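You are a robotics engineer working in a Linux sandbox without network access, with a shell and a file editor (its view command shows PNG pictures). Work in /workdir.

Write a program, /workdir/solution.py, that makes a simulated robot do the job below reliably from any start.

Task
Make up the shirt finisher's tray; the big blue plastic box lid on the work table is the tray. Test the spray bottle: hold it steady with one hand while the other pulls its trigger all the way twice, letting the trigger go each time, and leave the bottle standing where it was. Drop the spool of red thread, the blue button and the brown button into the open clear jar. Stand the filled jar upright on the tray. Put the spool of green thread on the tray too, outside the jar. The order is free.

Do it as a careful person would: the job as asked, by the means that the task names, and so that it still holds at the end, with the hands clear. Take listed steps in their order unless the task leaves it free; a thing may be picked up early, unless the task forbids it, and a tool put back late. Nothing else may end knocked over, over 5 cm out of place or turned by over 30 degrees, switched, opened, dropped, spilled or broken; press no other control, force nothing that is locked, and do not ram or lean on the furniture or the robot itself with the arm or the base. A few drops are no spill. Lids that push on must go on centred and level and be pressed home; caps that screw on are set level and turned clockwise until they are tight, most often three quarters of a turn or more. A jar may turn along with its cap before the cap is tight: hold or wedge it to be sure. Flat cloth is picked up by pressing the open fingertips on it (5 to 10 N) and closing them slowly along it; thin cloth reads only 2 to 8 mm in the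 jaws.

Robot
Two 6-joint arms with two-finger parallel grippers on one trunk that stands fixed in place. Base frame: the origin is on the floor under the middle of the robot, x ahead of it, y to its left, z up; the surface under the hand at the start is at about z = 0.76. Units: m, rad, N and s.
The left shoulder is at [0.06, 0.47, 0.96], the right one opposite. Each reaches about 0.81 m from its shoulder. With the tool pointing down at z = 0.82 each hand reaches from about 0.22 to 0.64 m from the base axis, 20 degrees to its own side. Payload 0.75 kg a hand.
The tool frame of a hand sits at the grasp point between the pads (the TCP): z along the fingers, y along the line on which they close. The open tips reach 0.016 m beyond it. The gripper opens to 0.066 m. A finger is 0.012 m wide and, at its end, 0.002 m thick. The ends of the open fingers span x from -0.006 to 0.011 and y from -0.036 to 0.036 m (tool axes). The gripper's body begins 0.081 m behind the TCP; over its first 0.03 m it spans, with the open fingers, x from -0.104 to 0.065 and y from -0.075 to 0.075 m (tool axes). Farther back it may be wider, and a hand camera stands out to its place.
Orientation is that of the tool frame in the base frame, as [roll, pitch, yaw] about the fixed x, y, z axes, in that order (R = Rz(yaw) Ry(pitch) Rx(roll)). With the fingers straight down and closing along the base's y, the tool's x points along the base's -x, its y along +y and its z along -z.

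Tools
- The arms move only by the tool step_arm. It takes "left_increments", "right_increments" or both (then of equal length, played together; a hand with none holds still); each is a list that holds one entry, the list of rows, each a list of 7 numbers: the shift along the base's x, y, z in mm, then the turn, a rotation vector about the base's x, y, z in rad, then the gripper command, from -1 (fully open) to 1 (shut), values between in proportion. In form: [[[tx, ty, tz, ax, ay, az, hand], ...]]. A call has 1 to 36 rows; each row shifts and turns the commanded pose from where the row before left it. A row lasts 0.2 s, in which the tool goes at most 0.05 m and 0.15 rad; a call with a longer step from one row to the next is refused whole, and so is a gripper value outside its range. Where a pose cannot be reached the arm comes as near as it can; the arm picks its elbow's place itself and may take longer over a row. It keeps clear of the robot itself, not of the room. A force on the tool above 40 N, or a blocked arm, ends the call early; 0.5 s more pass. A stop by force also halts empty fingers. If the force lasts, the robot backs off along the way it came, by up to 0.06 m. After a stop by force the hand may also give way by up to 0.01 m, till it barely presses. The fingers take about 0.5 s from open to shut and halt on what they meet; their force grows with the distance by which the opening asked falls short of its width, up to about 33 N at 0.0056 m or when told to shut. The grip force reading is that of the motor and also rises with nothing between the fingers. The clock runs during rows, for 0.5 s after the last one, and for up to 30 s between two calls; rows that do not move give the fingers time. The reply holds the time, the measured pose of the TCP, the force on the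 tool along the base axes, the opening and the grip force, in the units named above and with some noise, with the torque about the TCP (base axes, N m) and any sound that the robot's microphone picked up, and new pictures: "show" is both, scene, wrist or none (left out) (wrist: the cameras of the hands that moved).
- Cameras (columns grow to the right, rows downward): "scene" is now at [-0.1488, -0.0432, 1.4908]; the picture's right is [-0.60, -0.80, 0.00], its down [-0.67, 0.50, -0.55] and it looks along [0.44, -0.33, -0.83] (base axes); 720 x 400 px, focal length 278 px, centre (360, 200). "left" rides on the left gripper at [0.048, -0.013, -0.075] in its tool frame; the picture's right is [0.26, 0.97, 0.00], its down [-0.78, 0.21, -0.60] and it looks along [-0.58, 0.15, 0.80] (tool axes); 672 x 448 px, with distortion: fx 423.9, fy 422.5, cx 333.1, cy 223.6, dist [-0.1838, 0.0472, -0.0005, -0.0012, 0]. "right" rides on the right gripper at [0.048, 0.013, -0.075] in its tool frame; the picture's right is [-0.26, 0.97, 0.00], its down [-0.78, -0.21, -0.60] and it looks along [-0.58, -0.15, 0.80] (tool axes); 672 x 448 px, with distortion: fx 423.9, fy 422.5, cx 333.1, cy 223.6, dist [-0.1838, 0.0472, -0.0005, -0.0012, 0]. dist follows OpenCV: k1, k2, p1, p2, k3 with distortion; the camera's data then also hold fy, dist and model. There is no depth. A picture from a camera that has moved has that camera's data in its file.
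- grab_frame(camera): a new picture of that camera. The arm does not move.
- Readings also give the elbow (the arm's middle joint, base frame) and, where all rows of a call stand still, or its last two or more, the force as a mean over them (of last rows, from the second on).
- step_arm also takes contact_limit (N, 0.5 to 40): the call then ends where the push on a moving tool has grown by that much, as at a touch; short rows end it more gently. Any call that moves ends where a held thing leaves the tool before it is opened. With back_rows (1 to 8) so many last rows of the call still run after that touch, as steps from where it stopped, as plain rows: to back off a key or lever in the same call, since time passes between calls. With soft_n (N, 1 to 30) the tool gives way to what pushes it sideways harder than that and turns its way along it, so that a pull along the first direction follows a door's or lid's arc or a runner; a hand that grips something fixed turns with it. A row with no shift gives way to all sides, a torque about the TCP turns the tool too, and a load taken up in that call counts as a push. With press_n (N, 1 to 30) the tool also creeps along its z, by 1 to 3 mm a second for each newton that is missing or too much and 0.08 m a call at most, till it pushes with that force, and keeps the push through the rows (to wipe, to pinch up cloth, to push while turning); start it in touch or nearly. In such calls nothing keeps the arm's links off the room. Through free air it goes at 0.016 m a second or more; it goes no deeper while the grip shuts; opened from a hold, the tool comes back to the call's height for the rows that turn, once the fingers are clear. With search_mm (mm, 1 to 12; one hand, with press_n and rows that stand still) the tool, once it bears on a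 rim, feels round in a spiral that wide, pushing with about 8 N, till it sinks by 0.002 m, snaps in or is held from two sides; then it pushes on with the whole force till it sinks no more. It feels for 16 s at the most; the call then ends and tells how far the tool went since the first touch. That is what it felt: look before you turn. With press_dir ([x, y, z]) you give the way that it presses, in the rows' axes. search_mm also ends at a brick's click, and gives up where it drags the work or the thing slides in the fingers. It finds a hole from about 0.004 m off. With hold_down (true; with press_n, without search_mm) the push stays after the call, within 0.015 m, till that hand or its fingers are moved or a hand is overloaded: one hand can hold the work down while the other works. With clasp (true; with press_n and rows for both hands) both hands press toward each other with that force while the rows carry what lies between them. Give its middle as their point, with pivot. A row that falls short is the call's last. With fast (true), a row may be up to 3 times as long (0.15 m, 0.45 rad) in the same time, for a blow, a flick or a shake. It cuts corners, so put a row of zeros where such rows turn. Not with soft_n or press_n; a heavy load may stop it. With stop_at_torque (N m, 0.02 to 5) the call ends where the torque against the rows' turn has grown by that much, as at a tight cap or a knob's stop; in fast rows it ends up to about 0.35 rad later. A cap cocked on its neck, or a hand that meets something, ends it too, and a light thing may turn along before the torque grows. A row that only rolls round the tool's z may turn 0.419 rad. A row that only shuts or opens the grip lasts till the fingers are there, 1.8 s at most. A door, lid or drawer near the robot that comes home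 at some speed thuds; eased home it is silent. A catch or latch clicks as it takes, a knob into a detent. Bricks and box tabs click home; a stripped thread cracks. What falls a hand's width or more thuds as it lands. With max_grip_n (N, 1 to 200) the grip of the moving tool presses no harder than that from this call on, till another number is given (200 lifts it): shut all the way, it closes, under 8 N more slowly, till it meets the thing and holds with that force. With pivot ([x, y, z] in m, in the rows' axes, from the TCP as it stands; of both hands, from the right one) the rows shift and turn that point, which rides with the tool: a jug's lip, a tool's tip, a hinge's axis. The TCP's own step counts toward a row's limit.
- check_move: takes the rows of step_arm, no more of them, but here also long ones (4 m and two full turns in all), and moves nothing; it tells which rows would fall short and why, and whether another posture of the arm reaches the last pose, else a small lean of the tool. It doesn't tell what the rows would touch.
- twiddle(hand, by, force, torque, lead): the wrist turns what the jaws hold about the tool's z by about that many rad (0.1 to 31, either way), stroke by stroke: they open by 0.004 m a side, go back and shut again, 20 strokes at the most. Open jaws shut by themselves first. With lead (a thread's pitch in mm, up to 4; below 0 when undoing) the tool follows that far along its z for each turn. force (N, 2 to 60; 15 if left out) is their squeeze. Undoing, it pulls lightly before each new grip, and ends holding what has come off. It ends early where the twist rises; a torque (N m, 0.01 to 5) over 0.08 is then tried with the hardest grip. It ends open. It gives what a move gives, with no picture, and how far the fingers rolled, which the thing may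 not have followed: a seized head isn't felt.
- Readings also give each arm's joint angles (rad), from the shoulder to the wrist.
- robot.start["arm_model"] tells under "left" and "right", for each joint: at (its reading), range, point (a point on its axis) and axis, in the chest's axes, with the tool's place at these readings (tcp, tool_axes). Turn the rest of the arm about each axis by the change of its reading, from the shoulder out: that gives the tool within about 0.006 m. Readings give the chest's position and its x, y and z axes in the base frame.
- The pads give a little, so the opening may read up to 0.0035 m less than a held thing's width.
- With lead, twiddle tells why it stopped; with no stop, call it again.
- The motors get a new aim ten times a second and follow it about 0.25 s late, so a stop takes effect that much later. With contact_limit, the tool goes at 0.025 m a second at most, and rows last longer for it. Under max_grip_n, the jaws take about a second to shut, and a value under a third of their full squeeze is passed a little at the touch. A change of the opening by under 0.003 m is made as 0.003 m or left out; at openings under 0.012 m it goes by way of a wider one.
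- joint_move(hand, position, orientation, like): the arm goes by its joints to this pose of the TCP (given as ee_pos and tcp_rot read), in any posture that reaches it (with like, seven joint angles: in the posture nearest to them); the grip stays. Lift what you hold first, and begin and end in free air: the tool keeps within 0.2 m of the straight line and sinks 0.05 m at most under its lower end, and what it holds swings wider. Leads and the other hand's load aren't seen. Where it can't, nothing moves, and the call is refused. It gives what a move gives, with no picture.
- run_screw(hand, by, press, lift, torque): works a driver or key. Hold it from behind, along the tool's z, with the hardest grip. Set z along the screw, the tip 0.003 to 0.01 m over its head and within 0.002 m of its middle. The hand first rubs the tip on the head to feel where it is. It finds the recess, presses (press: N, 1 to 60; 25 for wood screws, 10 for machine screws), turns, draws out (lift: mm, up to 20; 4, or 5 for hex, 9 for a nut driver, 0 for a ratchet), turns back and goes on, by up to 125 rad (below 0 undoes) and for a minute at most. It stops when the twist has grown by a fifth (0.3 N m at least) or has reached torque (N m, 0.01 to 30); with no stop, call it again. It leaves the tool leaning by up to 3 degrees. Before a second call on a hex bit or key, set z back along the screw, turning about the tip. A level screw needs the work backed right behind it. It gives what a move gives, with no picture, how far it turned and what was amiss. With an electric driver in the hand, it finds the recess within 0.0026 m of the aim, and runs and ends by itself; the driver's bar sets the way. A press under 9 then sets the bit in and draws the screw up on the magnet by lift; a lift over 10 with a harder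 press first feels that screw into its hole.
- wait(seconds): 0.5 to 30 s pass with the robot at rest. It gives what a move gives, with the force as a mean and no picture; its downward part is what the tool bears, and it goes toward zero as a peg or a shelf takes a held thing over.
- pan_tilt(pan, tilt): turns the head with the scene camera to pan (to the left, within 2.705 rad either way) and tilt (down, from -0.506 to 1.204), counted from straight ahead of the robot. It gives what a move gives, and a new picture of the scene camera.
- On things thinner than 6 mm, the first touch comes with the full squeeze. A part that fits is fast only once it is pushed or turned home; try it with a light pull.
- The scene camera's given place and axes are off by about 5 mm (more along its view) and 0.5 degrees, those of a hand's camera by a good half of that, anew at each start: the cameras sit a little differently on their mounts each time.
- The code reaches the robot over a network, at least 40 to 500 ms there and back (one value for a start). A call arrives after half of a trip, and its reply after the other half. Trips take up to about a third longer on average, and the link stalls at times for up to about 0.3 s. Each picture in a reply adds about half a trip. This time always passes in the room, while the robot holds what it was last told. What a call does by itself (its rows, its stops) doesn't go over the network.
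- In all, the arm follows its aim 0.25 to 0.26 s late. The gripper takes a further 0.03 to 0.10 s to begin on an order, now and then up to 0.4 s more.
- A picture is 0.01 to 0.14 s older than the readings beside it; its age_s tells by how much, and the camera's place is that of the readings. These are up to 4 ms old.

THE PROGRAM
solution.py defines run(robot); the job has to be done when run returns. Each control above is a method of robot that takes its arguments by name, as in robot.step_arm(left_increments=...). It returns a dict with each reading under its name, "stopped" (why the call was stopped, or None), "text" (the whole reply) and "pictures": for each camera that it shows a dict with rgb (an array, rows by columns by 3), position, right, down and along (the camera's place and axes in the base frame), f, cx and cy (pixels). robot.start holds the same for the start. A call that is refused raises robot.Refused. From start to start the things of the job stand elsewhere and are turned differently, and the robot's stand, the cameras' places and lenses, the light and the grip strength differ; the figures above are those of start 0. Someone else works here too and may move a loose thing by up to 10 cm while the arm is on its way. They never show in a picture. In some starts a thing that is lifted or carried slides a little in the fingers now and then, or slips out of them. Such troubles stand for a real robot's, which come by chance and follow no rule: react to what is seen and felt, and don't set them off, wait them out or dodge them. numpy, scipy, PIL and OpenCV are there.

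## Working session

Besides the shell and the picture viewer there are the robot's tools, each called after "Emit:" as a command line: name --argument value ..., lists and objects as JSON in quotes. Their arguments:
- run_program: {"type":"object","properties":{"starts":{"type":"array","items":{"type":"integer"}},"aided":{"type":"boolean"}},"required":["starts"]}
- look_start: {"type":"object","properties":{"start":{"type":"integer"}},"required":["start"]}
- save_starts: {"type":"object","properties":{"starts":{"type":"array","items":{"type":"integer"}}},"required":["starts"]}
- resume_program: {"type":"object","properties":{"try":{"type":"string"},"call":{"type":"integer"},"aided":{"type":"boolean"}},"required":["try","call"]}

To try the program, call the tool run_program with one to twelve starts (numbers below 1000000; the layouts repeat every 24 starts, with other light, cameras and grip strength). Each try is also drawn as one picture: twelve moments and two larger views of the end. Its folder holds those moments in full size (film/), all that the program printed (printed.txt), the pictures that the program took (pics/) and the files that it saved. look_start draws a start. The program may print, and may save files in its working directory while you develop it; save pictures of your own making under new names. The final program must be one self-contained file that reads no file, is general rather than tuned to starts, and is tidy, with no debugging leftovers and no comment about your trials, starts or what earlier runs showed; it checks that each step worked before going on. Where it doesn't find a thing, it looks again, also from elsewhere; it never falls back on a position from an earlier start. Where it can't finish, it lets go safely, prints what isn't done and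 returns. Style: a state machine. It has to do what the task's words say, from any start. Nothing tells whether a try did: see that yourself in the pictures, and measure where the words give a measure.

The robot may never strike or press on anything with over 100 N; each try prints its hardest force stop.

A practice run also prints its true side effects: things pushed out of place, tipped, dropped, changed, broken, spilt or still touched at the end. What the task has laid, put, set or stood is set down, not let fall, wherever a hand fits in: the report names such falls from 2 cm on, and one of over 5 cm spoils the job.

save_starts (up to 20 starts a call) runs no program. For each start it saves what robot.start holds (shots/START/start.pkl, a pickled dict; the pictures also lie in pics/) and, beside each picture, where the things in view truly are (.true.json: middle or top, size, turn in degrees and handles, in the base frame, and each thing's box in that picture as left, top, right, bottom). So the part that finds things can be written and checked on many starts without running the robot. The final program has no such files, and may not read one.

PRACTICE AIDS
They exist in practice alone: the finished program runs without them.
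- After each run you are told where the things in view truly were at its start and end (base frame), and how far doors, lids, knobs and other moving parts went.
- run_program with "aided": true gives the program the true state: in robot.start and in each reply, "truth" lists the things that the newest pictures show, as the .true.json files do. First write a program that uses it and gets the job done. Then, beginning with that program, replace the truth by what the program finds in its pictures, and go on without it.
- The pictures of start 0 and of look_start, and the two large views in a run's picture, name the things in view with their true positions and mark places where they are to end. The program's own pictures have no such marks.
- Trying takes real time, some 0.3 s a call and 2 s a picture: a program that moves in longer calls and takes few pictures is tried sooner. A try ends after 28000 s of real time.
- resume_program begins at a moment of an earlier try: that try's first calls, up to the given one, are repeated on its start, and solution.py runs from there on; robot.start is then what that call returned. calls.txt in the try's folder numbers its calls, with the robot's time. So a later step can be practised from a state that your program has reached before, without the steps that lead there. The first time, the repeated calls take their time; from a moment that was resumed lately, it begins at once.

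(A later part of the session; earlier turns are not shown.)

```bash
cd /workdir && cat dev/p/5_plan.py
```

```text
# ---------------------------------------------------------------- planning moves

MARGIN = 0.025                          # kept between the arms and everything else on their way
JOINT_WEIGHTS = np.array([1, 1, 0.8, 0.35, 0.4, 0.25])
PARKED = {side: np.array([-0.1 * mirror, -0.55, 1.85, 0, 1.55, 0]) for side, mirror in MIRROR.items()}
WORK_LOW, WORK_HIGH = np.array([0.21, -0.62]), np.array([0.72, 0.16])     # where things are looked for


class Planner:
    """Moves the arms round what is known to stand on the table."""

    def __init__(self, robot):
        self.arms = [Arm(robot, "right"), Arm(robot, "left")]
        self.arms[0].partner, self.arms[1].partner = self.arms[::-1]
        self.things = {}
        self.random = np.random.default_rng(0)

    def obstacles(self):
        """Blocks by name. Until the things are known, the whole table counts as taken."""
        blocks = {"table": [block((0, 0), (0, TABLE), (2, 2))],
                  "robot": [block((-0.2, 0), (0, 0.835), (0.378, 0.7)), block((-0.25, 0), (0, 1.6), (0.3, 0.2))]
                  + [block(shoulder, (0, 1.02), corner=0.075) for shoulder in SHOULDER.values()]}
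        if not all(name in self.things for name in ("bottle", "jar", "tray")):
            blocks["unknown"] = [block((1.2, 0), (0, 1.015), (1, 2))]
            return blocks
        edge = max(thing.place[1] + thing.reach for thing in self.things.values()) + 0.05
        blocks["laundry"] = [block((1.2, edge + 1), (0, 0.83), (1, 1)), block((1.2, edge + 1.22), (0, 0.94), (1, 1))]
        carried = [arm.carried for arm in self.arms]
        blocks.update({name: thing.blocks() for name, thing in self.things.items() if thing not in carried})
        return blocks

    def clearance(self, arm, q, gap=None, load=None, touching=(), partner=None):
        """Least distance of the arm from all obstacles; its fingers and load may meet those in touching."""
        gap, load = arm.gap if gap is None else gap, arm.load if load is None else load
        blocks = self.obstacles()
        other = arm_spheres(arm.partner.side, *(partner or (arm.partner.q, arm.partner.gap)))
        centres, radii = arm_spheres(arm.side, np.reshape(q, (-1, 6)), gap, load)
        near = np.linalg.norm(np.clip(other[0], centres.min((0, 1)), centres.max((0, 1))) - other[0], axis=1) < 0.16
        blocks["partner"] = [block(c, (c[2], c[2]), skin=r) for c, r in zip(other[0][near], other[1][near])]
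        front = len(load) + 2 * len(FINGER)
        everything = sum(blocks.values(), [])
        untouched = sum((some for name, some in blocks.items() if name not in touching), [])
        least = [np.minimum((distances(part[:, :front], untouched) - radii[:front]).min(1),
                            (distances(part[:, front:], everything) - radii[front:]).min(1))
                 for part in np.array_split(centres, 1 + len(centres) // 300)]
        return np.concatenate(least).reshape(np.shape(q)[:-1])

    def find_route(self, arm, start, goal, joints, weights, samples, margin=MARGIN, touching=()):
        """A route between two states, which joints turns into joint angles, by way of sampled states."""
        ends = np.array([start, goal])
        end_room = self.clearance(arm, joints(ends), touching=touching) - 0.002

        def roomy(states):
            q = joints(states)
            good = reachable(q)
            needed = np.minimum(margin, (end_room + 0.04 * cdist(states * weights, ends * weights)).min(1))
            if good.any():
                good[good] = self.clearance(arm, q[good], touching=touching) >= needed[good]
            return good

        def passable(a, b):
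            states = between(a, b, 2 + np.linalg.norm((b - a) * weights) / 0.025)
            return np.abs(np.diff(joints(states), axis=0)).max() < 0.3 and roomy(states).all()

        if passable(start, goal):
            return ends
        for states in samples:
            route = shortest_route(np.vstack([ends, states[roomy(states)][:120]]), weights, passable)
            if route is not None:
                return route
        raise Failure(f"no free route for the {arm.side} arm")

    def travel(self, arm, goal):
        """Takes the arm through free air to these joint angles."""
        def samples():
            for spread in (0.2, 0.4, 0.7):
                along = arm.q + self.random.uniform(-0.3, 1.3, (300, 1)).clip(0, 1) * (goal - arm.q)
                scatter = spread * self.random.normal(size=(300, 6)) - spread * np.array([0, 1, 0, 0, 0, 0])
                states = np.clip(along + scatter, JOINT_LOW, JOINT_HIGH)
                yield states[np.abs(states[:, 4]) > STRAIGHT_WRIST]

        route = self.find_route(arm, arm.q, goal, lambda q: q, JOINT_WEIGHTS, samples())
        arm.bias = np.zeros(6)
        for q in route[1:]:
            arm.swing(q)

    def carry(self, arm, goal, turn, tilt):
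        """Takes what the arm holds, upright and as low as possible, till the TCP is over goal and has turned by turn."""
        def joints(states):
            return arm.solve(states[:, :3], pointing(states[:, 3], tilt))

        position, axes = forward(arm.side, arm.target)
        yaw = np.arctan2(-axes[0, 1], axes[1, 1])
        start, goal = np.r_[position, yaw], np.r_[goal[:2], position[2], yaw + turn]

        def samples():
            for rise in (0, 0, 0.05, 0.12, 0.28):
                along = start + self.random.uniform(0, 1, (400, 1)) * (goal - start)
                yield along + self.random.normal(size=(400, 4)) * [0.08, 0.08, 0, 0.6] + np.outer(
                    self.random.uniform(0, rise, 400), [0, 0, 1, 0])

        route = self.find_route(arm, start, goal, joints, np.array([2, 2, 6, 0.25]), samples(), 0.018, ("table", "tray"))
        for a, b in zip(route, route[1:]):
            count = 2 + max(np.linalg.norm(b[:3] - a[:3]) / 0.014, abs(b[3] - a[3]) / 0.06)
            arm.follow(joints(a + eased(count)[:, None] * (b - a)))

    def park(self, arm):
        if np.abs(arm.q - PARKED[arm.side]).max() > 0.1:
            self.travel(arm, PARKED[arm.side])

    def rate(self, arm, tcp, axes, offsets, bend, gap, touching, partner=None):
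        """For tool poses that each come with a chain of offsets: the joint angles, and how well they serve."""
        q = inverse(arm.side, np.array([tcp + offset for offset in offsets]), axes, bend)
        good = reachable(q).all(0) & (np.abs(np.diff(np.nan_to_num(q), axis=0)).max((0, 2)) < 0.7)
        merit = np.full(len(good), -np.inf)
        if good.any():
            some = q[:, good]
            partner = partner or (PARKED[arm.partner.side], FULL_GAP)
            room = self.clearance(arm, some, gap, NO_LOAD, touching, partner).min(0)
            strain = (3 * np.maximum(0.6 - np.abs(some[..., 4]), 0) + 3 * np.maximum(0.9 - some[..., 2], 0)
                      + 2 * np.maximum(np.abs(some[..., [3, 5]]) - 2.4, 0).sum(-1) + 0.1 * np.abs(some[..., 3])).max(0)
            merit[good] = np.where(room > 0.004, 14 * np.sqrt(np.clip(room, 0, 0.022)) - strain, -np.inf)
        return q, merit

    def vantages(self, arm, spot, distance, slant, partner=None, count=1500):
        """Free postures from which the camera sees the spot above the fingers."""
        lean, side, yaw = self.random.uniform([slant[0], -np.pi, -np.pi], [slant[1], np.pi, np.pi], (count, 3)).T
        sight = arm.mount[1] @ rays(CENTRE - [0, 125])
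        upright = Rotation.align_vectors([-UP], [sight])[0].as_matrix()
        axes = spin(2, side) @ spin(1, lean) @ spin(2, yaw) @ upright
        cameras = spot - self.random.uniform(*distance, (count, 1)) * (axes @ sight)
        q = inverse(arm.side, cameras - axes @ arm.mount[0], axes, 1)
        q = q[reachable(q) & (np.abs(q[:, 3]) < 1.4) & (q[:, 4] > 0.45)]
        return q[self.clearance(arm, q, partner=partner) > MARGIN + 0.005] if len(q) else q

    def survey(self, arm, spots, earlier=()):
        """One picture of each spot, in postures that differ as much as possible."""
        self.park(arm.partner)
        chosen = []
        taken = [view.reading for view in earlier if view.arm is arm] or [arm.q]
        weights = np.array([2, 2, 2, 1, 1.5, 0.5])
        for spot in spots:
            q = self.vantages(arm, np.r_[spot, TABLE + 0.04], (0.32, 0.46), (0.3, 0.7))
            if len(q):
                chosen.append(q[cdist(q * weights, np.array(taken + chosen) * weights).min(1).argmax()])
        views = []
        while chosen:
            nearest = np.linalg.norm((np.array(chosen) - arm.q) * JOINT_WEIGHTS, axis=1).argmin()
            self.travel(arm, chosen.pop(nearest))
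            views.append(arm.photograph())
        return views

    def look(self, things, earlier, distance=(0.27, 0.42)):
        """A picture that shows as many of the things as possible, from elsewhere than the earlier ones."""
        marks = np.array([[thing.place, thing.place + thing.height * UP] for thing in things])
        middle = marks.mean((0, 1))
        tall = [thing for thing in self.things.values() if thing.kind in ("bottle", "jar")]
        loaded = [arm for arm in self.arms if arm.carried]
        best = -np.inf, None, None
        for arm in loaded or self.arms:
            partner = PARKED[arm.partner.side], FULL_GAP
            q = np.vstack([self.vantages(arm, spot, distance, (0.25, 0.7), partner, 700)
                           for spot in (middle, marks[0].mean(0))])
            if not len(q):
                continue
            tcp, axes = forward(arm.side, q)
            cameras = tcp + axes @ arm.mount[0]
            pixels = project(marks.reshape(1, -1, 3), cameras[:, None], axes @ arm.mount[1])
            shown = sample(cv2.erode(arm.window(), np.ones((45, 45)), borderValue=0), pixels).reshape(len(q), -1, 2).min(2)
            merit = np.zeros(len(q))
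            for k, thing in enumerate(things):
                screens = sum((other.blocks() for other in tall if other.name != thing.name), [block((0, 0), (0, 0))])
                line = marks[k].mean(0) + np.linspace(0, 1, 20)[:, None] * (cameras[:, None] - marks[k].mean(0))
                merit += shown[:, k] * np.where(distances(line, screens).min(1) > 0.012, 1, 0.4)
            merit -= 0.35 * np.linalg.norm((q - arm.q) * JOINT_WEIGHTS, axis=1)
            merit -= 0.35 * np.linalg.norm((partner[0] - arm.partner.q) * JOINT_WEIGHTS)
            if earlier:
                merit += 5 * np.minimum(cdist(cameras, [view.position for view in earlier]).min(1), 0.15)
            if merit.max() > best[0]:
                best = merit.max(), arm, q[merit.argmax()]
        _, arm, q = best
        if arm is None:
            raise Failure("no place to look from")
        self.park(arm.partner)
        self.travel(arm, q)
        return arm.photograph()
```

```bash
cd /workdir && cat dev/p/6_job.py dev/trace.py dev/harness.py dev/build.sh
```

```text
# ---------------------------------------------------------------- the job

FILLING = ("blue button", "brown button", "red spool")
STANDOFF, CLOSE = 0.07, 0.028           # from where a grasp is looked at before the fingers go in
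GUARD = 22.0                            # an unexpected touch of this force ends a move near things
CARRY_HEIGHT = TRAY_TOP + 0.012
YAWS = np.arange(-12, 12) * np.pi / 12
# Height of the grip, how far the fingertips go past it, opening on the way in, force, openings of a good grip.
GRIPS = {"button": (0.0, 0.0, 0.040, 12, (0.016, 0.025)), "spool": (0.030, 0.011, 0.052, 15, (0.019, 0.031)),
         "jar": (0.119, 0.010, FULL_GAP, 28, (0.039, 0.051)), "bottle": (0.161, 0.014, FULL_GAP, 24, (0.049, 0.063))}
TRIGGER_SPOT, TRIGGER_STROKE = np.array([0.047, 0.0, 0.192]), 0.015


class Hold:
    """Ways to hold a thing, with the fingers leaning by tilt: point is the spot of the tool that meets
    the thing's axis, height above its foot."""

    def __init__(self, thing, tilt):
        self.thing, self.tilt = thing, tilt
        self.height, depth, self.opening, self.force, self.widths = GRIPS[thing.kind]
        if thing.lying:
            self.height, depth = SPOOL_RADIUS, 0.009
        self.point = TIP - [0, 0, depth]
        if thing.kind == "button":
            share = 0.6 * np.clip(tilt / 0.5, -1, 1)
            self.point = TIP + [share * TIP_HALF_WIDTH, 0, 0]
            self.height = TIP_HALF_WIDTH * abs(np.sin(tilt)) * (1 - abs(share))
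        self.arm = self.yaw = self.standoff = None

    def tcp(self, foot, axes):
        return foot + self.height * UP - axes @ self.point


class Job(Planner):
    """The state machine. Each state does one step and returns the state that follows."""

    def __init__(self, robot):
        super().__init__(robot)
        self.in_jar, self.pulls = set(), 0
        self.bottle_home = None             # where the bottle belongs, while it stands elsewhere
        self.step, self.hold, self.spots = None, None, None
        self.setbacks = collections.Counter()

    def run(self):
        state = self.explore
        while state:
            try:
                state = state()
            except Failure as failure:
                print(f"{self.step or 'looking'}: {failure}")
                self.setbacks[self.step] += 1
                state = self.recover if sum(self.setbacks.values()) < 30 and state != self.finish else None

    # ------------------------------------------------------------ knowing where the things are

    def others(self, name):
        return [thing for thing in self.things.values() if thing.name not in (name, "tray")]

    def confirm(self, name, view, span=0.007):
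        """Updates a thing's place from a picture. Tells whether it is there, or None if it is out of sight."""
        thing, others = self.things[name], self.others(name)
        share = in_sight(thing, view, others)
        if share < 0.25:
            return None
        found = refine(thing, [view], span, others)
        trace("confirm", self, name, view, share, found)
        if convincing(found):
            if share > 0.5:
                self.things[name] = found
            return True
        return False if share > 0.5 else None

    def seek(self, name, views, low=WORK_LOW, high=WORK_HIGH):
        found = search(name, views, np.maximum(low, WORK_LOW), np.minimum(high, WORK_HIGH), self.things)
        if found:
            self.things[name] = found
        trace("seek", self, name, found)
        return found is not None

    def review(self, names):
        """Looks until each of these things has been seen, where it was or anywhere else on the table."""
        wanted, views = [name for name in names if name in self.things], []
        while wanted and len(views) < 5:
            views.append(self.look([self.things[name] for name in wanted], views))
            for name in list(wanted):
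                place = self.things[name].place[:2]
                seen = self.confirm(name, views[-1])
                if seen or len(views) > 1 and self.seek(name, views, place - 0.15, place + 0.15):
                    wanted.remove(name)
        wanted += [name for name in names if name not in self.things]
        if wanted:
            arm = next((arm for arm in self.arms if arm.carried), self.arms[0])
            views += self.survey(arm, [(x, y) for x in (0.3, 0.52) for y in (-0.48, -0.25, -0.02)], views)
            for name in wanted:
                if not self.seek(name, views):
                    self.things.pop(name, None)

    def on_tray(self, name):
        return (name in self.things and "tray" in self.things
                and tray_overhang(self.things["tray"], self.things[name].place) < -0.015 - self.things[name].reach)

    def open_steps(self):
        steps = [name for name in FILLING if name not in self.in_jar]
        steps += [name for name in ("green spool", "jar") if not self.on_tray(name)]
        return steps + ["spray test"] * (self.pulls < 2) + ["bottle"] * (self.bottle_home is not None)

    # ------------------------------------------------------------ choosing grasps

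    def over_jar(self, hold, arm, bend):
        """Poses that hold a thing in the jar's mouth: joint angles from the hover down, TCPs, axes and merits."""
        if hold.thing.kind == "button":
            tilts, height = (-0.6, -0.3, 0, 0.3, 0.6), 0.008
        elif hold.thing.lying:
            tilts, height = [hold.tilt - np.copysign(np.pi / 2, hold.tilt)], 0.015
        else:
            tilts, height = [hold.tilt], hold.height - 0.01
        yaw, tilt = combinations(YAWS, tilts)
        axes = pointing(yaw, tilt)
        tcp = self.things["jar"].place + (JAR_HEIGHT + height) * UP - axes @ hold.point
        q, merit = self.rate(arm, tcp, axes, [0.04 * UP, 0 * UP], bend, hold.opening, ("jar", hold.thing.name))
        return q, tcp, axes, merit - 0.3 * np.abs(tilt) - 2 * np.maximum(np.abs(tilt) - 0.9, 0)

    def over_spots(self, hold, arm, bend, spots, yaws=YAWS):
        """Poses that stand a thing on one of the spots: joint angles, TCPs, axes and merits."""
        which, yaw = combinations(np.arange(len(spots)), yaws)
        axes = pointing(yaw, hold.tilt)
        tcp = hold.tcp(spots[which], axes)
        offsets = [0.012 * UP, 0 * UP, -0.5 * STANDOFF * axes[..., 2], -STANDOFF * axes[..., 2]]
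        q, merit = self.rate(arm, tcp, axes, offsets, bend, hold.opening, ("table", "tray", hold.thing.name))
        return q, tcp, axes, merit - 2 * np.linalg.norm(spots[which] - hold.thing.place, axis=1)

    def free_spots(self, spots, thing):
        blocks = sum((other.blocks() for other in self.others(thing.name)), [block((0, 0), (0, 0))])
        return spots[distances(spots + 0.003 * UP, blocks) > thing.reach + 0.045]

    def tray_spots(self, thing):
        """Free places on the tray's floor, between its ribs."""
        tray = self.things["tray"]
        local = np.column_stack(combinations([-0.055, -0.02, 0.02, 0.055], [-0.087, -0.029, 0.029, 0.087], TRAY_FLOOR))
        return self.free_spots(tray.place + local @ spin(2, tray.yaw).T, thing)

    def grasps(self, thing, tilts, yaws, arms):
        """For each arm, bend of its wrist and tilt: a Hold, the bend, and joint angles and merits for all yaws."""
        for arm, bend, tilt in itertools.product(arms, (1, -1), tilts):
            hold = Hold(thing, tilt)
            hold.arm, axes = arm, pointing(yaws, tilt)
            offsets = [-share * STANDOFF * axes[..., 2] for share in (1, 0.65, 0.3, 0)] + [CARRY_HEIGHT * UP]
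            q, merit = self.rate(arm, hold.tcp(thing.place, axes), axes, offsets, bend, hold.opening,
                                 ("table", "tray", thing.name) if thing.place[2] > TABLE else ("table", thing.name))
            if np.isfinite(merit).any():
                yield hold, bend, q, merit - 0.15 * np.linalg.norm((q[0] - arm.q) * JOINT_WEIGHTS, axis=1).clip(0, 9)

    def best_hold(self, thing, spots):
        """The grasp that serves best for taking the thing to one of the spots, or into the jar; or None."""
        tilts = np.radians([70, 80, -70, -80] if thing.kind == "bottle" else np.arange(-56, 57, 8))
        yaws = thing.yaw + np.array([0, np.pi]) if thing.lying else YAWS
        best, best_merit = None, -np.inf
        for hold, bend, q, merit in self.grasps(thing, tilts, yaws, self.arms):
            merit = np.nan_to_num(merit, nan=-np.inf, neginf=-np.inf) - 0.25 * (hold.arm.side == "left")
            merit -= {"button": 1.3, "bottle": 0.0}.get(thing.kind, 0.7) * abs(hold.tilt)
            if spots is None:
                merit += max(self.over_jar(hold, hold.arm, either)[-1].max() for either in (1, -1))
            elif thing.kind == "bottle":
                merit += self.over_spots(hold, hold.arm, bend, spots, yaws)[-1].reshape(len(spots), -1).max(0)
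            else:
                merit += self.over_spots(hold, hold.arm, bend, spots)[-1].max()
            k = merit.argmax()
            if merit[k] > best_merit:
                best, best_merit = hold, merit[k]
                hold.yaw, hold.standoff = yaws[k], q[0, k]
        trace("hold", self, best, best_merit)
        return best

    def trigger_pushes(self, bottle, arm, partner):
        """The best way for the arm's shut fingertips to push the trigger: merit, joint angles at the standoff, axes."""
        swerve, tilt, roll = combinations(np.radians(np.arange(-40, 41, 10)), np.radians([55, 65, 75, 85]), [-1, 1])
        axes = pointing(bottle.yaw + np.pi + swerve, tilt) @ spin(2, roll * np.pi / 2)
        ahead = heading(bottle.yaw)
        tcp = bottle.place + spin(2, bottle.yaw) @ TRIGGER_SPOT - axes @ TIP
        offsets = [0.012 * ahead - 0.05 * axes[..., 2], 0.012 * ahead, -(TRIGGER_STROKE + 0.004) * ahead]
        best = -np.inf, None, None
        for bend in (1, -1):
            q, merit = self.rate(arm, tcp, axes, offsets, bend, 0.0, ("bottle",), partner)
            merit = merit - 1.5 * np.abs(swerve) - np.abs(tilt - np.pi / 2)
            if merit.max() > best[0]:
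                best = merit.max(), q[0, merit.argmax()], axes[merit.argmax()]
        return best

    def spray_hold(self, bottle):
        """The best grasp of the bottle's side that leaves the trigger to the other hand, or None."""
        turns = np.radians([sign * angle for sign in (-1, 1) for angle in (60, 75, 90, 105, 120)])
        options = []
        standing, self.things["bottle"] = self.things["bottle"], bottle
        for hold, _, q, merit in self.grasps(bottle, np.radians([65, 75, 85, -65, -75, -85]), bottle.yaw + turns, self.arms):
            merit = merit - 1.5 * np.abs(np.abs(turns) - np.pi / 2) - np.abs(abs(hold.tilt) - np.pi / 2)
            k = np.nanargmax(merit)
            hold.yaw, hold.standoff = bottle.yaw + turns[k], q[0, k]
            options.append((merit[k] + self.trigger_pushes(bottle, hold.arm.partner, (q[3, k], hold.opening))[0], hold))
        self.things["bottle"] = standing
        merit, hold = max(options, key=lambda option: option[0], default=(-np.inf, None))
        trace("hold", self, hold, merit)
        return hold if merit > -np.inf else None

    # ------------------------------------------------------------ handling things

    def guarded(self, arm, position, axes=None, step=0.005):
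        if arm.slide(position, axes, step, contact_limit=GUARD):
            raise Failure(f"the {arm.side} hand touched something on its way")

    def grasp(self, hold):
        """Goes to the thing, looking at it twice on the way, and shuts the fingers on it."""
        arm, name = hold.arm, hold.thing.name
        axes = pointing(hold.yaw, hold.tilt)
        self.park(arm.partner)
        arm.open(hold.opening, 1)
        self.travel(arm, hold.standoff)
        if not self.confirm(name, arm.photograph(), 0.009):
            raise Failure("it is no longer where it was")
        tcp = hold.tcp(self.things[name].place, axes)
        if np.linalg.norm(np.cross(tcp - arm.pose[0], axes[:, 2])) > 0.004:
            arm.slide(tcp - STANDOFF * axes[:, 2], axes)
        self.guarded(arm, tcp - CLOSE * axes[:, 2], axes)
        arm.settle(0.002)
        if self.confirm(name, arm.photograph(), 0.004) is False:
            raise Failure("it is no longer where it was")
        hold.thing = self.things[name]
        tcp = hold.tcp(hold.thing.place, axes)
        if hold.thing.kind == "button":
            self.guarded(arm, tcp + 0.007 * UP, axes)
            self.guarded(arm, tcp + 0.004 * UP, axes)
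            arm.settle(0.0012)
            self.press_down(arm)
        else:
            self.guarded(arm, tcp, axes)
            arm.settle()
        trace("at", self, arm, tcp)
        arm.shut(hold.force)
        trace("shut", self, arm, tcp)
        self.check_grip(hold, "the fingers did not get hold of it")
        position, axes = arm.pose
        arm.carried = hold.thing
        arm.load = (np.vstack([corners[::4] for corners, _ in hold.thing.parts()]) - position) @ axes

    def press_down(self, arm):
        arm.follow([arm.target] * 8, press_n=1.5, press_dir=[0, 0, -1])

    def check_grip(self, hold, complaint="it has slipped out of the fingers"):
        if not hold.widths[0] < hold.arm.gap < hold.widths[1]:
            raise Failure(f"{complaint} (opening {hold.arm.gap:.3f} m)")

    def let_go(self, arm):
        """Opens the fingers gently and draws them back."""
        arm.open(min(arm.gap + 0.022, FULL_GAP), 4)
        position, axes = forward(arm.side, arm.target)
        arm.slide(position - STANDOFF * axes[:, 2] + 0.004 * UP)

    # ------------------------------------------------------------ the states

    def explore(self):
        """Photographs the table with both hands, calibrates the arms and finds the things."""
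        right, left = self.arms
        self.things = {}
        for arm in self.arms:
            arm.leap(arm.q)
        views = self.survey(right, [(0.55, -0.35), (0.55, -0.08), (0.4, -0.2)])
        x, y = next(iter(colour_peaks("tray", views, WORK_LOW, WORK_HIGH, 1)), (0.6, -0.2, 0))[:2]
        views += self.survey(right, [(x, y)] + [(0.33, y + side) for side in (-0.17, -0.1, -0.04, 0.02, 0.08, 0.14)], views)
        views += self.survey(left, [(0.5, y + 0.1)] + [(0.35, y + side) for side in (-0.03, 0.03, 0.08, 0.12, 0.16, 0.2)])
        matches = match_features(views)
        if calibrate(self.arms, views, matches) < 120:
            raise Failure("the pictures do not agree")
        for name in SHAPES:
            self.seek(name, views)
        calibrate(self.arms, views, matches, landmarks(list(self.things.values()), views))
        self.things = {name: refine(thing, views, 0.008, self.others(name)) for name, thing in self.things.items()}
        trace("explored", self)
        return self.choose

    def choose(self):
        """Looks over the table and picks the next step that can be done."""
        self.step = None
        self.review([name for name in SHAPES if name not in self.in_jar and (name != "tray" or name not in self.things)])
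        steps = [step for step in self.open_steps() if self.setbacks[step] < 6]
        for self.step in steps:
            self.hold, self.spots = None, None
            if self.step == "spray test" and "bottle" in self.things:
                self.hold = self.spray_hold(self.things["bottle"])
                if self.hold:
                    return self.steady_bottle
                self.spots = self.spray_spots()
            elif self.step not in self.things:
                continue
            elif self.step == "bottle":
                self.spots = self.bottle_home[None]
            elif self.step in FILLING:
                self.hold = "jar" in self.things and self.best_hold(self.things[self.step], None)
            elif "tray" in self.things:
                self.spots = self.tray_spots(self.things[self.step])
            if self.spots is not None and len(self.spots):
                self.hold = self.best_hold(self.things.get(self.step) or self.things["bottle"], self.spots)
            if self.hold:
                return self.pick_up
        self.step = None
        if steps:
            raise Failure("no way found to do: " + ", ".join(steps))
        return self.finish

    def spray_spots(self):
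        """The nearest free places on the table at which both hands can get at the bottle."""
        bottle = self.things["bottle"]
        shifts = np.column_stack(combinations(np.arange(-0.12, 0.05, 0.04), np.arange(-0.2, 0.21, 0.04), 0.0))
        spots = self.free_spots(bottle.place + shifts[np.argsort(np.linalg.norm(shifts, axis=1))], bottle)
        blocks = self.obstacles()
        spots = spots[(distances(spots + 0.01 * UP, blocks["tray"] + blocks["laundry"]) > 0.046) & (spots[:, 0] > 0.27)]
        serving = (spot for spot in spots if self.spray_hold(Thing("bottle", spot, bottle.yaw)))
        return np.array(list(itertools.islice(serving, 3)))

    def pick_up(self):
        hold, arm = self.hold, self.hold.arm
        self.grasp(hold)
        if hold.thing.kind == "bottle" and self.bottle_home is None:
            self.bottle_home = hold.thing.place
        lift = 0.012 if hold.thing.kind == "bottle" else CARRY_HEIGHT
        arm.slide(forward(arm.side, arm.target)[0] + lift * UP, step=0.005)
        arm.settle(0.003)
        self.check_grip(hold)
        return self.drop_in_jar if self.spots is None else self.set_down

    def drop_in_jar(self):
        hold, arm, name = self.hold, self.hold.arm, self.hold.thing.name
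        options = [self.over_jar(hold, arm, bend) for bend in (1, -1)]
        q, _, axes, merit = (np.concatenate([option[k] for option in options], axis=int(k == 0)) for k in range(4))
        merit = merit - 0.3 * np.linalg.norm(np.nan_to_num(q[0] - arm.q) * JOINT_WEIGHTS, axis=1)
        if not np.isfinite(merit.max()):
            raise Failure("the jar's mouth is out of reach")
        best = merit.argmax()
        offset = forward(arm.side, q[1, best])[0] - self.things["jar"].place
        self.travel(arm, q[0, best])
        self.check_grip(hold)
        if not self.confirm("jar", arm.photograph(), 0.005):
            raise Failure("the jar is no longer where it was")
        tcp = self.things["jar"].place + offset
        arm.slide(tcp + 0.02 * UP, axes[best], 0.005)
        arm.settle()
        self.guarded(arm, tcp, axes[best])
        arm.settle(0.002)
        self.check_grip(hold)
        trace("at", self, arm, tcp)
        del self.things[name]
        self.in_jar.add(name)
        arm.open(arm.gap + 0.014, 4)
        arm.slide(tcp + 0.05 * UP)
        arm.open(rows=1)
        return self.check_jar

    def check_jar(self):
        """Makes sure that what was dropped has not ended beside the jar."""
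        name, jar, views = self.hold.thing.name, self.things["jar"], []
        for _ in range(3):
            views.append(self.look([jar], views, (0.24, 0.32)))
            found = search(name, views, jar.place[:2] - 0.18, jar.place[:2] + 0.18, self.things)
            trace("seek", self, name, found)
            if found and np.linalg.norm((found.place - jar.place)[:2]) < jar.reach:
                break
            if found and len(views) > 1:
                self.things[name] = found
                self.in_jar.remove(name)
                raise Failure("it has missed the jar")
        return self.choose

    def set_down(self):
        hold, arm, name = self.hold, self.hold.arm, self.hold.thing.name
        yaws = np.array([hold.yaw]) if name == "bottle" else YAWS
        q, tcp, axes, merit = self.over_spots(hold, arm, np.sign(arm.q[4]), self.spots, yaws)
        merit = merit - 0.5 * np.linalg.norm(np.nan_to_num(q[0] - arm.q) * JOINT_WEIGHTS, axis=1)
        if not np.isfinite(merit.max()):
            raise Failure("there is no place to set it down")
        best = merit.argmax()
        turn = rotation_vector(axes[best] @ forward(arm.side, arm.target)[1].T)[2]
        self.carry(arm, tcp[best], turn, hold.tilt)
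        self.check_grip(hold)
        arm.slide(tcp[best] + 0.005 * UP, axes[best], 0.003, contact_limit=GUARD)
        self.press_down(arm)
        trace("at", self, arm, tcp[best])
        self.check_grip(hold)
        foot = arm.pose[0] + arm.pose[1] @ hold.point
        self.things[name] = Thing(name, np.r_[foot[:2], self.spots[0, 2]],
                                  hold.thing.yaw + rotation_vector(axes[best] @ pointing(hold.yaw, hold.tilt).T)[2], hold.thing.lying)
        self.let_go(arm)
        if self.step == "bottle":
            self.bottle_home = None
        return self.choose

    def steady_bottle(self):
        self.grasp(self.hold)
        self.hold.arm.carried, self.hold.arm.load = None, NO_LOAD
        return self.pull_trigger

    def pull_trigger(self):
        holder, arm = self.hold.arm, self.hold.arm.partner
        merit, standoff, axes = self.trigger_pushes(self.things["bottle"], arm, (holder.q, holder.gap))
        if standoff is None:
            raise Failure("the trigger is out of reach")
        arm.open(0.04, 1)
        self.travel(arm, standoff)
        self.confirm("bottle", arm.photograph(), 0.004)
        arm.open(0.0, 1)
        bottle = self.things["bottle"]
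        ahead = heading(bottle.yaw)
        tcp = bottle.place + spin(2, bottle.yaw) @ TRIGGER_SPOT - axes @ TIP
        self.guarded(arm, tcp + 0.008 * ahead, axes)
        arm.settle()
        for _ in range(2):
            for depth in (-0.004, 0, 0.004, 0.008, 0.012, 0.016, 0.02, 0.024, 0.028)[::1 + self.pulls]:
                arm.slide(tcp - depth * ahead, axes, 0.003)
                holder.photograph()
                trace("push", self, arm, tcp, ahead, depth)
            arm.photograph()
            arm.slide(tcp + 0.008 * ahead, axes, 0.004)
            arm.settle()
            holder.photograph()
            trace("push", self, arm, tcp, ahead, -0.008)
            self.pulls += 1
        arm.slide(tcp + 0.012 * ahead - 0.05 * axes[:, 2])
        arm.open(rows=1)
        self.park(arm)
        self.let_go(holder)
        return self.choose

    def recover(self):
        for arm in self.arms:
            if arm.carried and self.hold.widths[0] < arm.gap < self.hold.widths[1] and self.setbacks[self.step] < 4:
                if self.spots is None:
                    self.review(["jar"])
                    return self.drop_in_jar
                return self.set_down
        for arm in self.arms:
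            if arm.carried or self.clearance(arm, arm.q) < MARGIN:
                self.let_go(arm)
            arm.open(rows=1)
        return self.choose if self.things else self.explore

    def finish(self):
        for arm in sorted(self.arms, key=lambda arm: arm.pose[0][2], reverse=True):
            self.park(arm)
        print("Not done: " + ", ".join(self.open_steps()) if self.open_steps() else "The job is done.")


def run(robot):
    Job(robot).run()
def trace(what, job, *a):
    r = job.arms[0].robot; n = len(getattr(r, 'log', [])) - 1; mm = lambda v: (np.asarray(v) * 1000).round(1)
    if what == 'confirm':
        name, view, share, f = a; print(n, 'confirm', name, view.arm.side[0], 'sh%.2f e%.2f c%.2f' % (share, f.edge, f.colour), mm(f.place - job.things[name].place)[:2])
    elif what == 'seek':
        name, f = a; print(n, 'seek', name, f and (mm(f.place), round(np.degrees(f.yaw)), f.lying, round(f.edge, 2), round(f.colour, 2)))
    elif what == 'hold':
        h, m = a; print(n, 'hold', h and (h.thing.name, h.arm.side, round(np.degrees(h.yaw)), round(np.degrees(h.tilt)), h.standoff.round(2)), round(m, 2))
    elif what in ('at', 'shut'):
        arm, tcp = a; print(n, what, 'err', mm(arm.pose[0] - tcp), 'F', arm.force, 'gap', arm.gap)
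    elif what == 'push':
        arm, tcp, ahead, d = a; h = arm.partner
        if not hasattr(job, 'h0'): job.h0 = h.pose[0]
        ang = [t.get('now') for t in r.log[-1][2].get('truth', []) if t['name'] == 'spray trigger']
        print(n, 'push', mm(d), 'in', mm((tcp - arm.pose[0]) @ ahead), 'dz', mm((arm.pose[0] - tcp)[2]), 'holder', mm((job.h0 - h.pose[0]) @ ahead), 'F', (arm.force @ ahead).round(1), (h.force @ ahead).round(1), h.gap, ang)
    elif what == 'explored':
        print(n, {k: mm(t.place[:2]).tolist() for k, t in job.things.items()})
        for arm in job.arms: print(np.degrees(arm.errors[:6]).round(2), mm(arm.errors[6:9]))
    if hasattr(r, 'extra') and what in ('confirm', 'explored', 'hold'): r.extra.append((what, n, {k: (t.place, t.yaw, t.lying) for k, t in job.things.items()}, [arm.errors for arm in job.arms]))

# ---- development harness
import pickle, time, traceback
np.set_printoptions(precision=4, suppress=True, linewidth=170)
class Logged:
    def __init__(s, robot):
        s._r = robot; s.start = robot.start; s.Refused = robot.Refused; s.log = [('start', {}, robot.start)]; s.extra = []
    def __getattr__(s, name):
        f = getattr(s._r, name)
        def g(**kw):
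            r = f(**kw); s.log.append((name, kw, r))
            if r.get('stopped'): print(len(s.log) - 1, 'STOPPED', r['stopped'][:170])
            return r
        return g
    def save(s):
        for n, k, r in s.log:
            for p in r.get('pictures', {}).values():
                if isinstance(p.get('rgb'), np.ndarray): p['png'] = cv2.imencode('.webp', p['rgb'][..., ::-1], [cv2.IMWRITE_WEBP_QUALITY, 101])[1]; p['rgb'] = None
        pickle.dump((s.log, s.extra), open('log.pkl', 'wb'))
_follow = Arm.follow
def _logged_follow(self, path, **o):
    r = _follow(self, path, **o)
    if len(path) and hasattr(self.robot, 'extra'):
        self.robot.extra.append(('follow', len(self.robot.log) - 1, self.side, self.target.copy(), self.q.copy(), self.drift.copy(), self.bias.copy(), self.sent, self.errors.copy(), o))
    return r
Arm.follow = _logged_follow
_run = run
def run(robot):
    robot = Logged(robot); t = time.process_time()
    try: _run(robot)
    except Exception: print(traceback.format_exc())
    finally:
        print('calls', len(robot.log), 'cpu', round(time.process_time() - t)); robot.save()
cd /workdir/dev; cat p/*.py trace.py harness.py $@ > ../solution.py; python3 -c "compile(open('../solution.py').read(),'s','exec')"
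```

```bash
cd /workdir && sh dev/build.sh && cat dev/lib.py dev/mont.py && wc solution.py
```

```text
import pickle,sys,glob,json,os,time
for _f in sorted(glob.glob('/workdir/dev/p/*.py')): exec(compile(open(_f).read(),_f,'exec'))
np.set_printoptions(precision=4, suppress=True, linewidth=170)
from mont import mont
exec(open('/workdir/dev/trace.py').read())
def load(run,pics=True):
    L,X=pickle.load(open(f'/workdir/runs/{run}/log.pkl','rb'))
    if pics:
      for n,k,r in L:
        for p in r.get('pictures',{}).values():
            if p.get('rgb') is None: p['rgb']=cv2.imdecode(p['png'],1)[...,::-1].copy()
    return L,X
class Stub:
    Refused=Exception
    def __init__(s,L): s.start=L[0][2]
def replay(run,upto=None):
    L,X=load(run); P=Planner(Stub(L)); V=[]
    for i,(n,k,r) in enumerate(L[:upto]):
        if 'left_ee_pos' in r:
            for a in P.arms: a.read(r)
        if n=='grab_frame' and k['camera']!='scene':
            a=P.arms[k['camera']=='left']; v=View(r['pictures'][k['camera']],a); v.i=i; V.append(v)
    return P,V,L,X
def truth(s):
    T={}
    for c in ['scene','right','left']:
        for t in json.load(open(f'/workdir/shots/{s%24}/pics/000_{c}.true.json'))['things']: T[(t['name'],tuple(t['centre']))]=t
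    return list(T.values())
def shade(v):
    im=v.rgb[...,::-1].copy(); c,_=cv2.findContours(v.free,cv2.RETR_LIST,cv2.CHAIN_APPROX_SIMPLE); cv2.drawContours(im,c,-1,(0,255,0),1); return im
def true_things(s):
    T={}
    for t in truth(s):
        p=np.r_[t['centre'][:2],TABLE]
        if t['name']=='spray bottle': T['bottle']=Thing('bottle',p,np.arctan2(-.469,-.883))
        if t['name']=='pin jar': T['jar']=Thing('jar',p)
        if t['name']=='box lid': T['tray']=Thing('tray',p,np.radians(t['yaw']+90))
        if t['name'] in('button','thread spool'): T.setdefault(t['name'],[]).append(p)
    return T
def true_views(run):
    import geo
    from geo import Cam
    sys.modules['__main__'].Cam=Cam
    C=pickle.load(open(f'/workdir/dev/{run}_true.pkl','rb')); L=pickle.load(open(f'/workdir/runs/{run}/log.pkl','rb')); P=Planner(Stub(L)); V=[]
    for c in C:
        if c.sd[:3].max()>.002: continue
        a=P.arms[c.side=='left']; a.reading=c.q; a.partner=None
        v=View(L[c.i][2]['pictures'][c.side],a); v.position,v.axes=c.p2,c.R2; v.i=c.i; V.append(v)
    return V
def crop(v,t,others=(),size=330,pad=14,draw=True):
    px=v.project(np.vstack([c for c,_ in t.parts()])); c=(px.min(0)+px.max(0))/2; h=(px.max(0)-px.min(0)).max()/2+pad; k=size/2/h
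    M=np.array([[k,0,size/2-k*c[0]],[0,k,size/2-k*c[1]]]); im=cv2.warpAffine(v.rgb[...,::-1],M,(size,size),flags=cv2.INTER_CUBIC)
    if draw:
        for p in v.project(outline(t,v,others)[0])@M[:,:2].T+M[:,2]: cv2.circle(im,(int(round(p[0])),int(round(p[1]))),1,(0,255,0),-1)
    return im
def sight(v,t):
    s=agreement(t,v,np.zeros((1,3)))[0,0]; n=len(outline(t,v)[0]); return s/max(n,1)
import sys,cv2,numpy as np,glob,os
def mont(files,out,cols=2,scale=1.0):
    ims=[]
    for f in files:
        im=cv2.imread(f) if isinstance(f,str) else f.copy()
        if scale!=1: im=cv2.resize(im,None,fx=scale,fy=scale,interpolation=cv2.INTER_AREA if scale<1 else cv2.INTER_CUBIC)
        if isinstance(f,str): cv2.putText(im,os.path.basename(f)[:-4],(4,14),0,.5,(0,255,255),1)
        ims.append(im)
    h=max(i.shape[0] for i in ims); w=max(i.shape[1] for i in ims)
    rows=(len(ims)+cols-1)//cols
    G=np.zeros((rows*h,cols*w,3),np.uint8)
    for k,i in enumerate(ims): G[k//cols*h:k//cols*h+i.shape[0],k%cols*w:k%cols*w+i.shape[1]]=i
    cv2.imwrite(out,G)
if __name__=='__main__':
    mont(sys.argv[4:],sys.argv[1],int(sys.argv[2]),float(sys.argv[3]))
 1475  8867 75160 solution.py
```

Emit:
run_program --starts '[0]' --aided true

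```text
start 0: the program ran to its end; ended at 1088 s after 347 calls; force stops 0; side effects: none; picture: runs/008_start0/film.png
truly, at the start (base frame, m): spray bottle middle [0.41, -0.11, 0.86], turned -180.0 degrees; spray trigger middle [0.375, -0.129, 0.967], turned to -0.0 degrees (shut 0.0, open 20.0); thread spool middle [0.31, -0.149, 0.781], turned -165.0 degrees; pin jar middle [0.337, -0.226, 0.826], turned -86.0 degrees; button middle [0.262, -0.234, 0.762], turned -87.0 degrees; button middle [0.365, -0.313, 0.762], turned -10.0 degrees; box lid middle [0.6, -0.19, 0.772], turned -90.0 degrees; thread spool middle [0.341, -0.027, 0.781], turned 89.0 degrees; iron heat dial middle [0.307, 0.457, 0.853], turned to 0.0 degrees (shut 0.0, open 270.0); iron middle [0.3, 0.455, 0.867], turned -166.0 degrees; spray head middle [0.398, -0.114, 0.892], turned 180.0 degrees; folded white shirt middle [0.417, 0.24, 0.795], its own corners (two of the hem, then the upper outer ends) [[0.584, 0.267, 0.792], [0.581, 0.212, 0.793], [0.52, 0.257, 0.791], [0.516, 0.214, 0.796]], the middle of its top edge [0.606, 0.237, 0.789], 26% lying open; hang tag middle [0.516, 0.254, 0.803], its own corners [[0.55, 0.219, 0.8], [0.528, 0.301, 0.8], [0.483, 0.289, 0.803], [0.505, 0.207, 0.803]], 100% lying open; stiff black shirt middle [0.458, 0.26, 0.779], turned -87.0 degrees; tag string middle [0.541, 0.197, 0.802]
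truly, at the end (base frame, m): spray bottle middle [0.41, -0.11, 0.86], turned -180.0 degrees; spray trigger middle [0.375, -0.129, 0.967], turned to -0.0 degrees (shut 0.0, open 20.0); thread spool middle [0.31, -0.149, 0.781], turned -165.0 degrees; pin jar middle [0.469, -0.257, 0.826], turned -130.0 degrees; button middle [0.449, -0.256, 0.766], turned -20.0 degrees; button middle [0.466, -0.271, 0.766], turned -132.0 degrees; box lid middle [0.648, -0.189, 0.772], turned -84.0 degrees; thread spool middle [0.594, -0.221, 0.801], turned 79.0 degrees; iron heat dial middle [0.307, 0.457, 0.853], turned to 0.0 degrees (shut 0.0, open 270.0); iron middle [0.3, 0.455, 0.867], turned -166.0 degrees; folded white shirt middle [0.417, 0.24, 0.795], its own corners (two of the hem, then the upper outer ends) [[0.584, 0.267, 0.792], [0.581, 0.212, 0.793], [0.52, 0.257, 0.791], [0.516, 0.214, 0.796]], the middle of its top edge [0.606, 0.237, 0.789], 26% lying open
truly, parts that move: spray trigger turns from 0 (shut) to 20 (open) degrees: -0 at the start, -0 to -0 on the way, -0 at the end; iron heat dial turns from 0 (shut) to 270 (open) degrees: 0 at the start, 0 to 0 on the way, 0 at the end
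, np.float64(0.0))
279 hold ('jar', 'left', -165, -56, array([-0.91,  0.52,  1.62,  1.2 ,  0.96,  1.24])) 0.15
286 confirm jar l sh0.88 e0.26 c0.00 [-1.3 12.5]
jar: it is no longer where it was
292 confirm bottle r sh1.00 e1.53 c0.45 [-1.2 -1.2]
292 confirm jar r sh1.00 e0.37 c0.00 [-5.2 -9.5]
292 confirm red spool r sh1.00 e1.56 c0.00 [ 2.3 -1.9]
292 confirm green spool r sh1.00 e1.69 c0.21 [ 0.2 -0.8]
294 confirm jar r sh1.00 e0.28 c0.00 [-8.7 -7.7]
294 seek jar (array([650.4,  85.4, 760. ]), 0, False, np.float64(1.08), np.float64(0.0))
294 confirm red spool r sh1.00 e1.33 c0.30 [ 3.3 -3.3]
294 hold ('jar', 'left', -180, -56, array([-0.82,  0.75,  1.2 ,  1.09,  0.75,  1.65])) 0.28
300 confirm jar l sh0.88 e0.27 c0.00 [ 2.7 -4.2]
jar: it is no longer where it was
306 confirm bottle r sh1.00 e1.43 c0.37 [0.2 0.4]
306 confirm jar r sh1.00 e0.12 c0.00 [ 0.6 -4.8]
306 confirm red spool r sh1.00 e1.57 c0.02 [-0.8  0.8]
306 confirm green spool r sh1.00 e1.73 c0.21 [-0.8  0. ]
309 confirm jar r sh1.00 e0.14 c0.00 [ 1.9 -3.3]
309 seek jar (array([580.7, 170.1, 760. ]), 0, False, np.float64(1.0), np.float64(0.0))
309 confirm red spool r sh1.00 e1.63 c0.11 [0.  1.2]
309 hold ('jar', 'left', -165, -56, array([-0.88,  0.56,  1.55,  1.19,  0.95,  1.29])) 0.22
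315 confirm jar l sh0.89 e0.05 c0.00 [11.4 -9.6]
jar: it is no longer where it was
321 confirm bottle r sh1.00 e1.73 c0.67 [-1.4 -0.8]
321 confirm jar r sh1.00 e0.21 c0.00 [5.1 0.6]
321 confirm red spool r sh1.00 e1.55 c0.22 [-0.4 -0.6]
321 confirm green spool r sh1.00 e1.79 c0.22 [ 0.6 -0.2]
323 confirm jar r sh1.00 e0.15 c0.00 [-7.2  8.7]
323 seek jar None
325 confirm jar r sh1.00 e0.29 c0.00 [ 6.1 -0.6]
325 seek jar None
327 confirm jar r sh1.00 e0.41 c0.00 [0.  6.8]
327 seek jar None
329 confirm jar r sh1.00 e0.08 c0.00 [7.6 8.3]
329 seek jar None
347 seek jar None
347 hold None -inf
Traceback (most recent call last):
  File "solution.py", line 1472, in run
    try: _run(robot)
         ~~~~^^^^^^^
  File "solution.py", line 1423, in run
    Job(robot).run()
    ~~~~~~~~~~~~~~^^
  File "solution.py", line 1021, in run
    state = state()
  File "solution.py", line 1263, in choose
    self.spots = self.spray_spots()
                 ~~~~~~~~~~~~~~~~^^
  File "solution.py", line 1287, in spray_spots
    spots = spots[(distances(spots + 0.01 * UP, blocks["tray"] + blocks["laundry"]) > 0.046) & (spots[:, 0] > 0.27)]
                                                ~~~~~~^^^^^^^^
KeyError: 'tray'

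calls 348 cpu 58
```

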